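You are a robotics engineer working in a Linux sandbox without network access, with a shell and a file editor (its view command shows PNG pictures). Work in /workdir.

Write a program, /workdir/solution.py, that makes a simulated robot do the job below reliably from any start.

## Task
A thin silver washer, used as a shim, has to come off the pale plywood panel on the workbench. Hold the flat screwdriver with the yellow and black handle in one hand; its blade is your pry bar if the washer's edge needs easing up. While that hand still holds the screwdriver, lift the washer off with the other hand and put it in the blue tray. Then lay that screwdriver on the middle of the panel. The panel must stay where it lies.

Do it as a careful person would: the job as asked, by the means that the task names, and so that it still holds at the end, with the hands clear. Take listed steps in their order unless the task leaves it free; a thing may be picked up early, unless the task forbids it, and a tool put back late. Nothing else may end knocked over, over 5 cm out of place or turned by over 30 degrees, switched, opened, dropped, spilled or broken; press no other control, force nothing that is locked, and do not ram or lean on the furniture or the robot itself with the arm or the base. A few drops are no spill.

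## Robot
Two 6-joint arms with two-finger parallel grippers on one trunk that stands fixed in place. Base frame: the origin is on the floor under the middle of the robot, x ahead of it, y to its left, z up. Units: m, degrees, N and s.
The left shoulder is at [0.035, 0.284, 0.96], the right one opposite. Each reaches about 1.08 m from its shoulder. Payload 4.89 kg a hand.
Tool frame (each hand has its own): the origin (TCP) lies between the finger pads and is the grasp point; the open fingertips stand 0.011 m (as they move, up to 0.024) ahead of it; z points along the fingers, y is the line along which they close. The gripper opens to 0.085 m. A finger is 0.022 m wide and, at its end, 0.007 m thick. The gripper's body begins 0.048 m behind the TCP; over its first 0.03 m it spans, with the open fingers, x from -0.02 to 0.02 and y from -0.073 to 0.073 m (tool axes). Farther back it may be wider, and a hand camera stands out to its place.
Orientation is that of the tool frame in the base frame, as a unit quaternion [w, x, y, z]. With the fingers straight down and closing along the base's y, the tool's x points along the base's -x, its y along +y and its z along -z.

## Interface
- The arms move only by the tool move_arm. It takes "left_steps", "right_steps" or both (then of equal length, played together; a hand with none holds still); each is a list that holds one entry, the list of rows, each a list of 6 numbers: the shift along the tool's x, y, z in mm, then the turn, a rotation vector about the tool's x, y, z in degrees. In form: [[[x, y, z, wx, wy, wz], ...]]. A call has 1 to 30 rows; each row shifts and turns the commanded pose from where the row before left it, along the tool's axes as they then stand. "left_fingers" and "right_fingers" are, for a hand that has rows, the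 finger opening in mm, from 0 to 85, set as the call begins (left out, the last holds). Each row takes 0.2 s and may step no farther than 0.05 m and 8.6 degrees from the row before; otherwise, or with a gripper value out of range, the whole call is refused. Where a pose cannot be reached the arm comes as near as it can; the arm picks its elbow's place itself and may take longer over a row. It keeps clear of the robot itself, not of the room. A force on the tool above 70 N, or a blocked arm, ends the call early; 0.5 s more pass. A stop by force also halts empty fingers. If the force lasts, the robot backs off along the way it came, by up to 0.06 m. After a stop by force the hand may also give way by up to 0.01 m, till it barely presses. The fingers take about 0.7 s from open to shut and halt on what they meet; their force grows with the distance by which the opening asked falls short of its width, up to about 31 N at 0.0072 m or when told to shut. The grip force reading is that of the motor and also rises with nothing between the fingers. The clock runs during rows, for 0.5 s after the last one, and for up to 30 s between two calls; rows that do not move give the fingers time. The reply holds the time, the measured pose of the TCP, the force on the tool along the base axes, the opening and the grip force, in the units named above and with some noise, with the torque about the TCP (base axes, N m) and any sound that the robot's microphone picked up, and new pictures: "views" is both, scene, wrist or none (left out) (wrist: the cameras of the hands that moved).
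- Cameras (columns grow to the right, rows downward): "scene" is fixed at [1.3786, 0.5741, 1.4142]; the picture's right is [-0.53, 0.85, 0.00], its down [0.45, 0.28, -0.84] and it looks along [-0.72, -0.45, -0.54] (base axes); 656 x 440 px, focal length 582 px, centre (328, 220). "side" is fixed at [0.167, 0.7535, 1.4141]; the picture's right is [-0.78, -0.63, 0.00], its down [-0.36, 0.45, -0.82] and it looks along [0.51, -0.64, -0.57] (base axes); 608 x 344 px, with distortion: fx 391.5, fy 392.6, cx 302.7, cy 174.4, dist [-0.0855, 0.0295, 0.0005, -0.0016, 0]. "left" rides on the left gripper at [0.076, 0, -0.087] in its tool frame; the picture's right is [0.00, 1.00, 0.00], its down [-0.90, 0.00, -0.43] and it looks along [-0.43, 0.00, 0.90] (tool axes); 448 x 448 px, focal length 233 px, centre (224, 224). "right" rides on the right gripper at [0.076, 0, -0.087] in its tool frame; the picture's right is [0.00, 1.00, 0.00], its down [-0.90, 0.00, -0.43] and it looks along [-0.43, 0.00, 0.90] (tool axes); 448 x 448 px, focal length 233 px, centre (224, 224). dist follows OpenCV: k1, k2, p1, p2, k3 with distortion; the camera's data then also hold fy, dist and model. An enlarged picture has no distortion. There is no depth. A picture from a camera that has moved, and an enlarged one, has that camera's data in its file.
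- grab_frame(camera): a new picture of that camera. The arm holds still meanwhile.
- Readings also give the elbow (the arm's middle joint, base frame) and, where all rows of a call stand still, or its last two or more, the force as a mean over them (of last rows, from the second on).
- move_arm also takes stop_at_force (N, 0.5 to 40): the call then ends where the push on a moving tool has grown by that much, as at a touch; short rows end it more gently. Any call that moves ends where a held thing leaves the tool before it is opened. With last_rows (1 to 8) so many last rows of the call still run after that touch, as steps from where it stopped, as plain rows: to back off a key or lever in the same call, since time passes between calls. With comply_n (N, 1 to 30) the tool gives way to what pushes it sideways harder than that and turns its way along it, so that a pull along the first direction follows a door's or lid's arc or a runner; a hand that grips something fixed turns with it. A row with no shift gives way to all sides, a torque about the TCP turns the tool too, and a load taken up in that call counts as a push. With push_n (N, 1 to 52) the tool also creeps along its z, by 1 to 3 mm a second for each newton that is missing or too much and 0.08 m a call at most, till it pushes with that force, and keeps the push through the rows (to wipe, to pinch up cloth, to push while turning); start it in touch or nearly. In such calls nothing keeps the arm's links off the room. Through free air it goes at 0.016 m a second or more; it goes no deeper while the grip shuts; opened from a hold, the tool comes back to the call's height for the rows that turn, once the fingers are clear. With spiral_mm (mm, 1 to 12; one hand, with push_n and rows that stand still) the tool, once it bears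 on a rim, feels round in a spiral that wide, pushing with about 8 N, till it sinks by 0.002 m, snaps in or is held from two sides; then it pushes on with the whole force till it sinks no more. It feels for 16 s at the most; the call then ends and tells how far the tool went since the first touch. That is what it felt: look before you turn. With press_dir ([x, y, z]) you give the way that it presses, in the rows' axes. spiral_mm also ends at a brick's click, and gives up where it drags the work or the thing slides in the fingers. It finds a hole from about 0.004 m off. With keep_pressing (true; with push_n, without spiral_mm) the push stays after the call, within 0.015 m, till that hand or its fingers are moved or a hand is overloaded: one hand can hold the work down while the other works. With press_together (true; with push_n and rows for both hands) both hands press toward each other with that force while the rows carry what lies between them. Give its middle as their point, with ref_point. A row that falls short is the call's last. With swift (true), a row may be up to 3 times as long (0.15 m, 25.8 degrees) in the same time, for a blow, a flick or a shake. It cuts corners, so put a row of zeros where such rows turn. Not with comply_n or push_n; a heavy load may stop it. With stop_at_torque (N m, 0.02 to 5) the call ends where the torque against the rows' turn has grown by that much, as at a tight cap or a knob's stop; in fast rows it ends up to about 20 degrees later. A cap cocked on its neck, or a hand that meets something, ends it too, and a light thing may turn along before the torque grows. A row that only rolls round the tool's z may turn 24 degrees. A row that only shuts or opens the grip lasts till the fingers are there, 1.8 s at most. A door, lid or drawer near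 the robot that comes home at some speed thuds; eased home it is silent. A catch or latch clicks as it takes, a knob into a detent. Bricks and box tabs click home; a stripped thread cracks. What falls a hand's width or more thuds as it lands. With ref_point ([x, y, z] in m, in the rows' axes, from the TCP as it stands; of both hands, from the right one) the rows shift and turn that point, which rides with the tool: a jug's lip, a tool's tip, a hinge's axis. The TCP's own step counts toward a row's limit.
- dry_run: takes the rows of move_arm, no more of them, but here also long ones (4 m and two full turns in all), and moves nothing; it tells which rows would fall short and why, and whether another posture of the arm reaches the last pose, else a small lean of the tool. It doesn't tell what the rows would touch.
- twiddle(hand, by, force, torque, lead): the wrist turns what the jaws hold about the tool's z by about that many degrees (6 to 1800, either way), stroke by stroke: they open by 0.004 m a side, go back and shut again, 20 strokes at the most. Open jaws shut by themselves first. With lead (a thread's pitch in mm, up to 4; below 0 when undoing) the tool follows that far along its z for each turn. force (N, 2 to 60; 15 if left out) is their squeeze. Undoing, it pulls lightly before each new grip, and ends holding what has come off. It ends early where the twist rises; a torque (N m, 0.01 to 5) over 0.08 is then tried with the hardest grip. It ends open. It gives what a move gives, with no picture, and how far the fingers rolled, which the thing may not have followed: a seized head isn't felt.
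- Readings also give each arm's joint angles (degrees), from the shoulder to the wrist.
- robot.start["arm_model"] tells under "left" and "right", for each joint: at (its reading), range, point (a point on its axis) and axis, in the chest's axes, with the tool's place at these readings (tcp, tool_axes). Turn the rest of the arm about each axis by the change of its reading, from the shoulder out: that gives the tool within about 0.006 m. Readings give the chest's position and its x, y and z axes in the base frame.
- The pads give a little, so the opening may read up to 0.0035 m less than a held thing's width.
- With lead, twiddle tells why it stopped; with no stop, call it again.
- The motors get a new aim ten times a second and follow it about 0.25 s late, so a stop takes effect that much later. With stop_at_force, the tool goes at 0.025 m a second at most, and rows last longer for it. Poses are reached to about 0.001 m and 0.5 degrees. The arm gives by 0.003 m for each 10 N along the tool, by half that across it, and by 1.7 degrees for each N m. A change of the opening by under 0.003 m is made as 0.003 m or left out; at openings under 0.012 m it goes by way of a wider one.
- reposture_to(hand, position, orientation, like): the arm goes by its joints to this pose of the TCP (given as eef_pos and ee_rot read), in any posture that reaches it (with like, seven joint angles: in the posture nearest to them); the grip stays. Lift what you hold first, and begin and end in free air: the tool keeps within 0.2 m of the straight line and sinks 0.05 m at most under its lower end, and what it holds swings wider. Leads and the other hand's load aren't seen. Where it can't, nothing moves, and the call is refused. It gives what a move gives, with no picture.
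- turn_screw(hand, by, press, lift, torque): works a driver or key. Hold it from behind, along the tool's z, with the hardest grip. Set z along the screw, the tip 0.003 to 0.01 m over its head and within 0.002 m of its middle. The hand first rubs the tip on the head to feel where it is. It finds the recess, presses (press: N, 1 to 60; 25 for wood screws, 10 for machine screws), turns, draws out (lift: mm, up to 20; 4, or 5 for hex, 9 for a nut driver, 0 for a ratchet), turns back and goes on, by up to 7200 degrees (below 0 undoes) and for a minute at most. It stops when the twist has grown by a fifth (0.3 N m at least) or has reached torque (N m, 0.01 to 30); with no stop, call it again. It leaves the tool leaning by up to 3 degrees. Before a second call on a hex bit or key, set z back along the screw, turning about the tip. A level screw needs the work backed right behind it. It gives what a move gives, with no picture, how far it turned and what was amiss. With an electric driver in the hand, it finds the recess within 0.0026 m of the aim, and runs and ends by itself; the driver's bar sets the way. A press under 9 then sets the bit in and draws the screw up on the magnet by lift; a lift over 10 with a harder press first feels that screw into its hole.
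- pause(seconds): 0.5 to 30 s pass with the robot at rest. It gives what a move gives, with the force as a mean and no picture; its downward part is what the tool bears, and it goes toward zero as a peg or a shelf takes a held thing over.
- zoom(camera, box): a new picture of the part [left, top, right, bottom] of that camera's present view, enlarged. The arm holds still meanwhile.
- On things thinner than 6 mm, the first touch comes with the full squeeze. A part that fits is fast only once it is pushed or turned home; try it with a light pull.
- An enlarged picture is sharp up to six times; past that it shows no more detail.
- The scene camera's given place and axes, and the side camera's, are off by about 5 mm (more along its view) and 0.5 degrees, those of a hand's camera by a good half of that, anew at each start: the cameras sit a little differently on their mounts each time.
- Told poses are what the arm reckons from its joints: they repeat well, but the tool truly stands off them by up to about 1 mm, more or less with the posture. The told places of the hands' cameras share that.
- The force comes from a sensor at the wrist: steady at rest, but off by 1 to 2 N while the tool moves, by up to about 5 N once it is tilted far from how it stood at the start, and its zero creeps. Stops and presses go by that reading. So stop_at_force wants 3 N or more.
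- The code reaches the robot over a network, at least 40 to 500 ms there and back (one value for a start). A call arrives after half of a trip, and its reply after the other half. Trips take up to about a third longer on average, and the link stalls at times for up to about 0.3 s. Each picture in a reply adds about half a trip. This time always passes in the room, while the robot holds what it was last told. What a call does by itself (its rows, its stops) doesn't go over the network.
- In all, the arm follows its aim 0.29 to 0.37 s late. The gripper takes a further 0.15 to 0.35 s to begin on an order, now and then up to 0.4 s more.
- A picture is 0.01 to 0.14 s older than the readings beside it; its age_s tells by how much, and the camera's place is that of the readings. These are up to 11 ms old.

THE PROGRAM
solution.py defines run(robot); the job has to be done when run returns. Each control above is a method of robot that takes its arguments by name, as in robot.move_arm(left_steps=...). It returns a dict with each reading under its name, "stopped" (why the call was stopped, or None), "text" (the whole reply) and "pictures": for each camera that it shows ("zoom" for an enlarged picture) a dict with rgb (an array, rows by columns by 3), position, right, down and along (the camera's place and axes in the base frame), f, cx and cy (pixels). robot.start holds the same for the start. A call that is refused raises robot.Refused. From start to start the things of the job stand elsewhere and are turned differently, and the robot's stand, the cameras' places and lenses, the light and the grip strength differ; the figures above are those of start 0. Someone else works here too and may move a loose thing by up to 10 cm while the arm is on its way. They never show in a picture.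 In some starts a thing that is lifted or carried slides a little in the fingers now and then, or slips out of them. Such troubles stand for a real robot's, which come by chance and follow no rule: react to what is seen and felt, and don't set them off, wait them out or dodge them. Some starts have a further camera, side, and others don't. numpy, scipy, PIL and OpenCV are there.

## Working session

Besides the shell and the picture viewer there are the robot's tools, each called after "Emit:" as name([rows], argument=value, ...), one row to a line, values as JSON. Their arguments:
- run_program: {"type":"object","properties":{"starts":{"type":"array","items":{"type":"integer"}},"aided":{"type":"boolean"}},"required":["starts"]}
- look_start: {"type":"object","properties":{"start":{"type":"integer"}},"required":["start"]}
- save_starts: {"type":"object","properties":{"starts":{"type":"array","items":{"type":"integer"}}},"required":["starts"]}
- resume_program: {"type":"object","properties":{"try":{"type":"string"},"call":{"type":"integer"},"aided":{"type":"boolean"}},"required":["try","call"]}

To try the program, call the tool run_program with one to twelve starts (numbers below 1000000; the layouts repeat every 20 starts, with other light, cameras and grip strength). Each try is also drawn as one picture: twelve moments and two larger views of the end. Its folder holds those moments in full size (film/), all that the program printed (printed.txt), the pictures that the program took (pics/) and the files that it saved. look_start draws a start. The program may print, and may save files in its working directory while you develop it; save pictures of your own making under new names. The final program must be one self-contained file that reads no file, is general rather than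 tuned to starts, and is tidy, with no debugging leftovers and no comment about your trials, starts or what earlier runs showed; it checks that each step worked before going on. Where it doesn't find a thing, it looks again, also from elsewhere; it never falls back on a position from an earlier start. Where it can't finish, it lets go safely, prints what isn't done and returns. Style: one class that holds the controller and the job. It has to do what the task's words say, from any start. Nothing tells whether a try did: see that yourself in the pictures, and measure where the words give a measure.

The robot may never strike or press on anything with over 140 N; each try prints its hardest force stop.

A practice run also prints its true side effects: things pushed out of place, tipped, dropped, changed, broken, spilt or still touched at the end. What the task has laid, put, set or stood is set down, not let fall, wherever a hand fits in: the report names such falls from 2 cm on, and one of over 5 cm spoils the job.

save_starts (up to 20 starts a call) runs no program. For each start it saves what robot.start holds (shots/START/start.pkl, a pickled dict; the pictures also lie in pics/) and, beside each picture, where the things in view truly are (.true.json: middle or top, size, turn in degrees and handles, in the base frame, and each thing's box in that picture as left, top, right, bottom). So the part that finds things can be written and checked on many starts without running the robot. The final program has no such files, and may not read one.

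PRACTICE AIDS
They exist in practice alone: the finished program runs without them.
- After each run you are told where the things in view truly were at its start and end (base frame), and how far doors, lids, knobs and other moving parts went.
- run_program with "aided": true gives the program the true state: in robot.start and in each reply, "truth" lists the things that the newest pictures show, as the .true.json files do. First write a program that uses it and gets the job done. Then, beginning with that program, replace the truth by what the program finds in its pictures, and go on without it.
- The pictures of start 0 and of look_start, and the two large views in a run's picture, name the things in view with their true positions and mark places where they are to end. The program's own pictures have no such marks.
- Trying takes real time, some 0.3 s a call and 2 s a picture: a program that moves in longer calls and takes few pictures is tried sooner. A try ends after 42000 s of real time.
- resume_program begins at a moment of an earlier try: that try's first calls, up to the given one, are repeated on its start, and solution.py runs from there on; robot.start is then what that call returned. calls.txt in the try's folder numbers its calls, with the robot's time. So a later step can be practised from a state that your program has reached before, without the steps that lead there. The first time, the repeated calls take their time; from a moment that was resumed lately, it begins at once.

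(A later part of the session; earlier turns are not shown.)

View /workdir/runs/028_start2021/film.png

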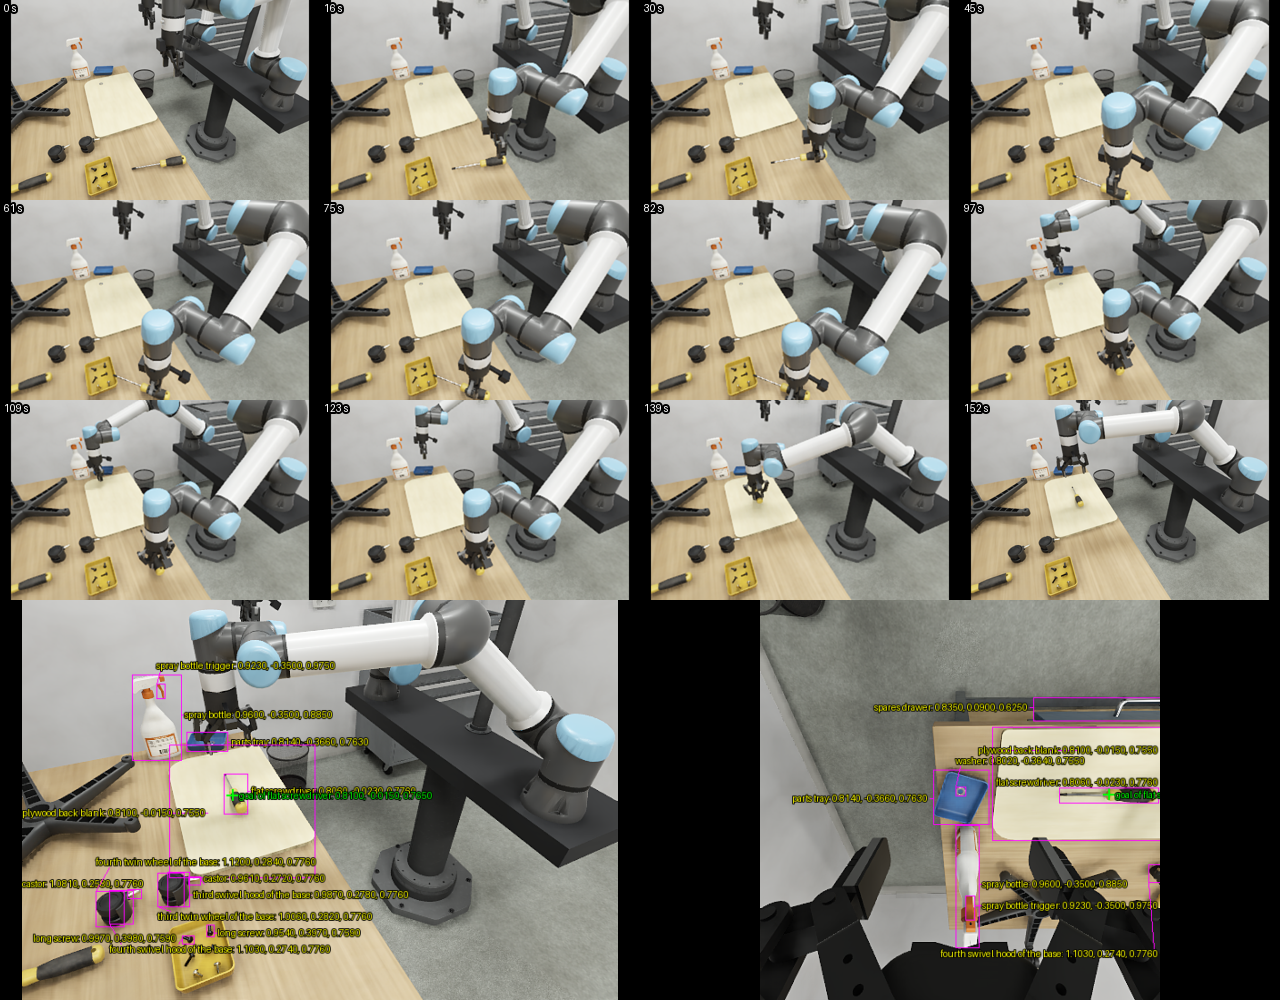

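View /workdir/runs/028_start2018/film.png

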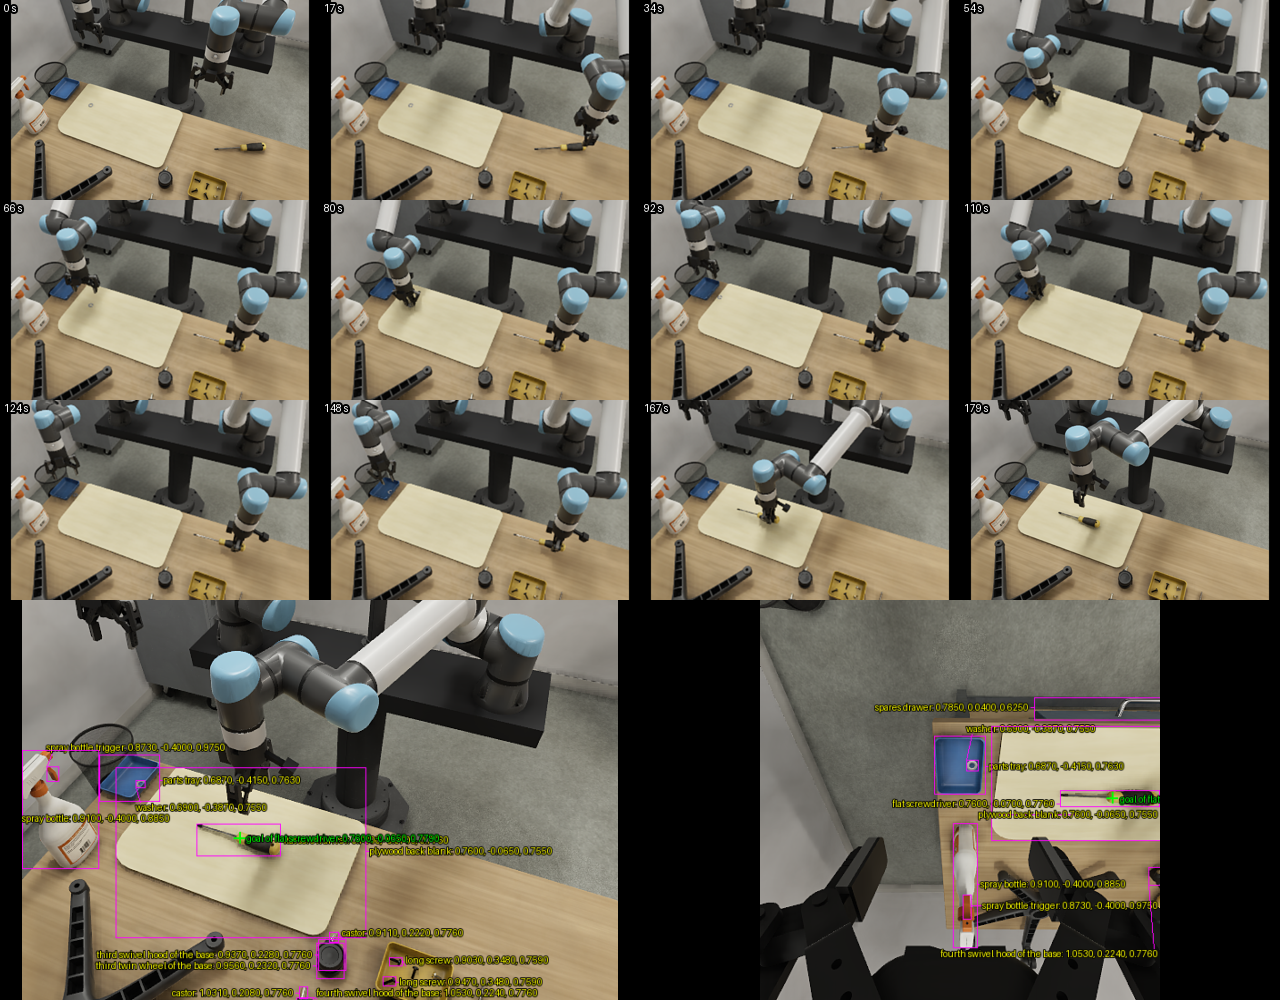

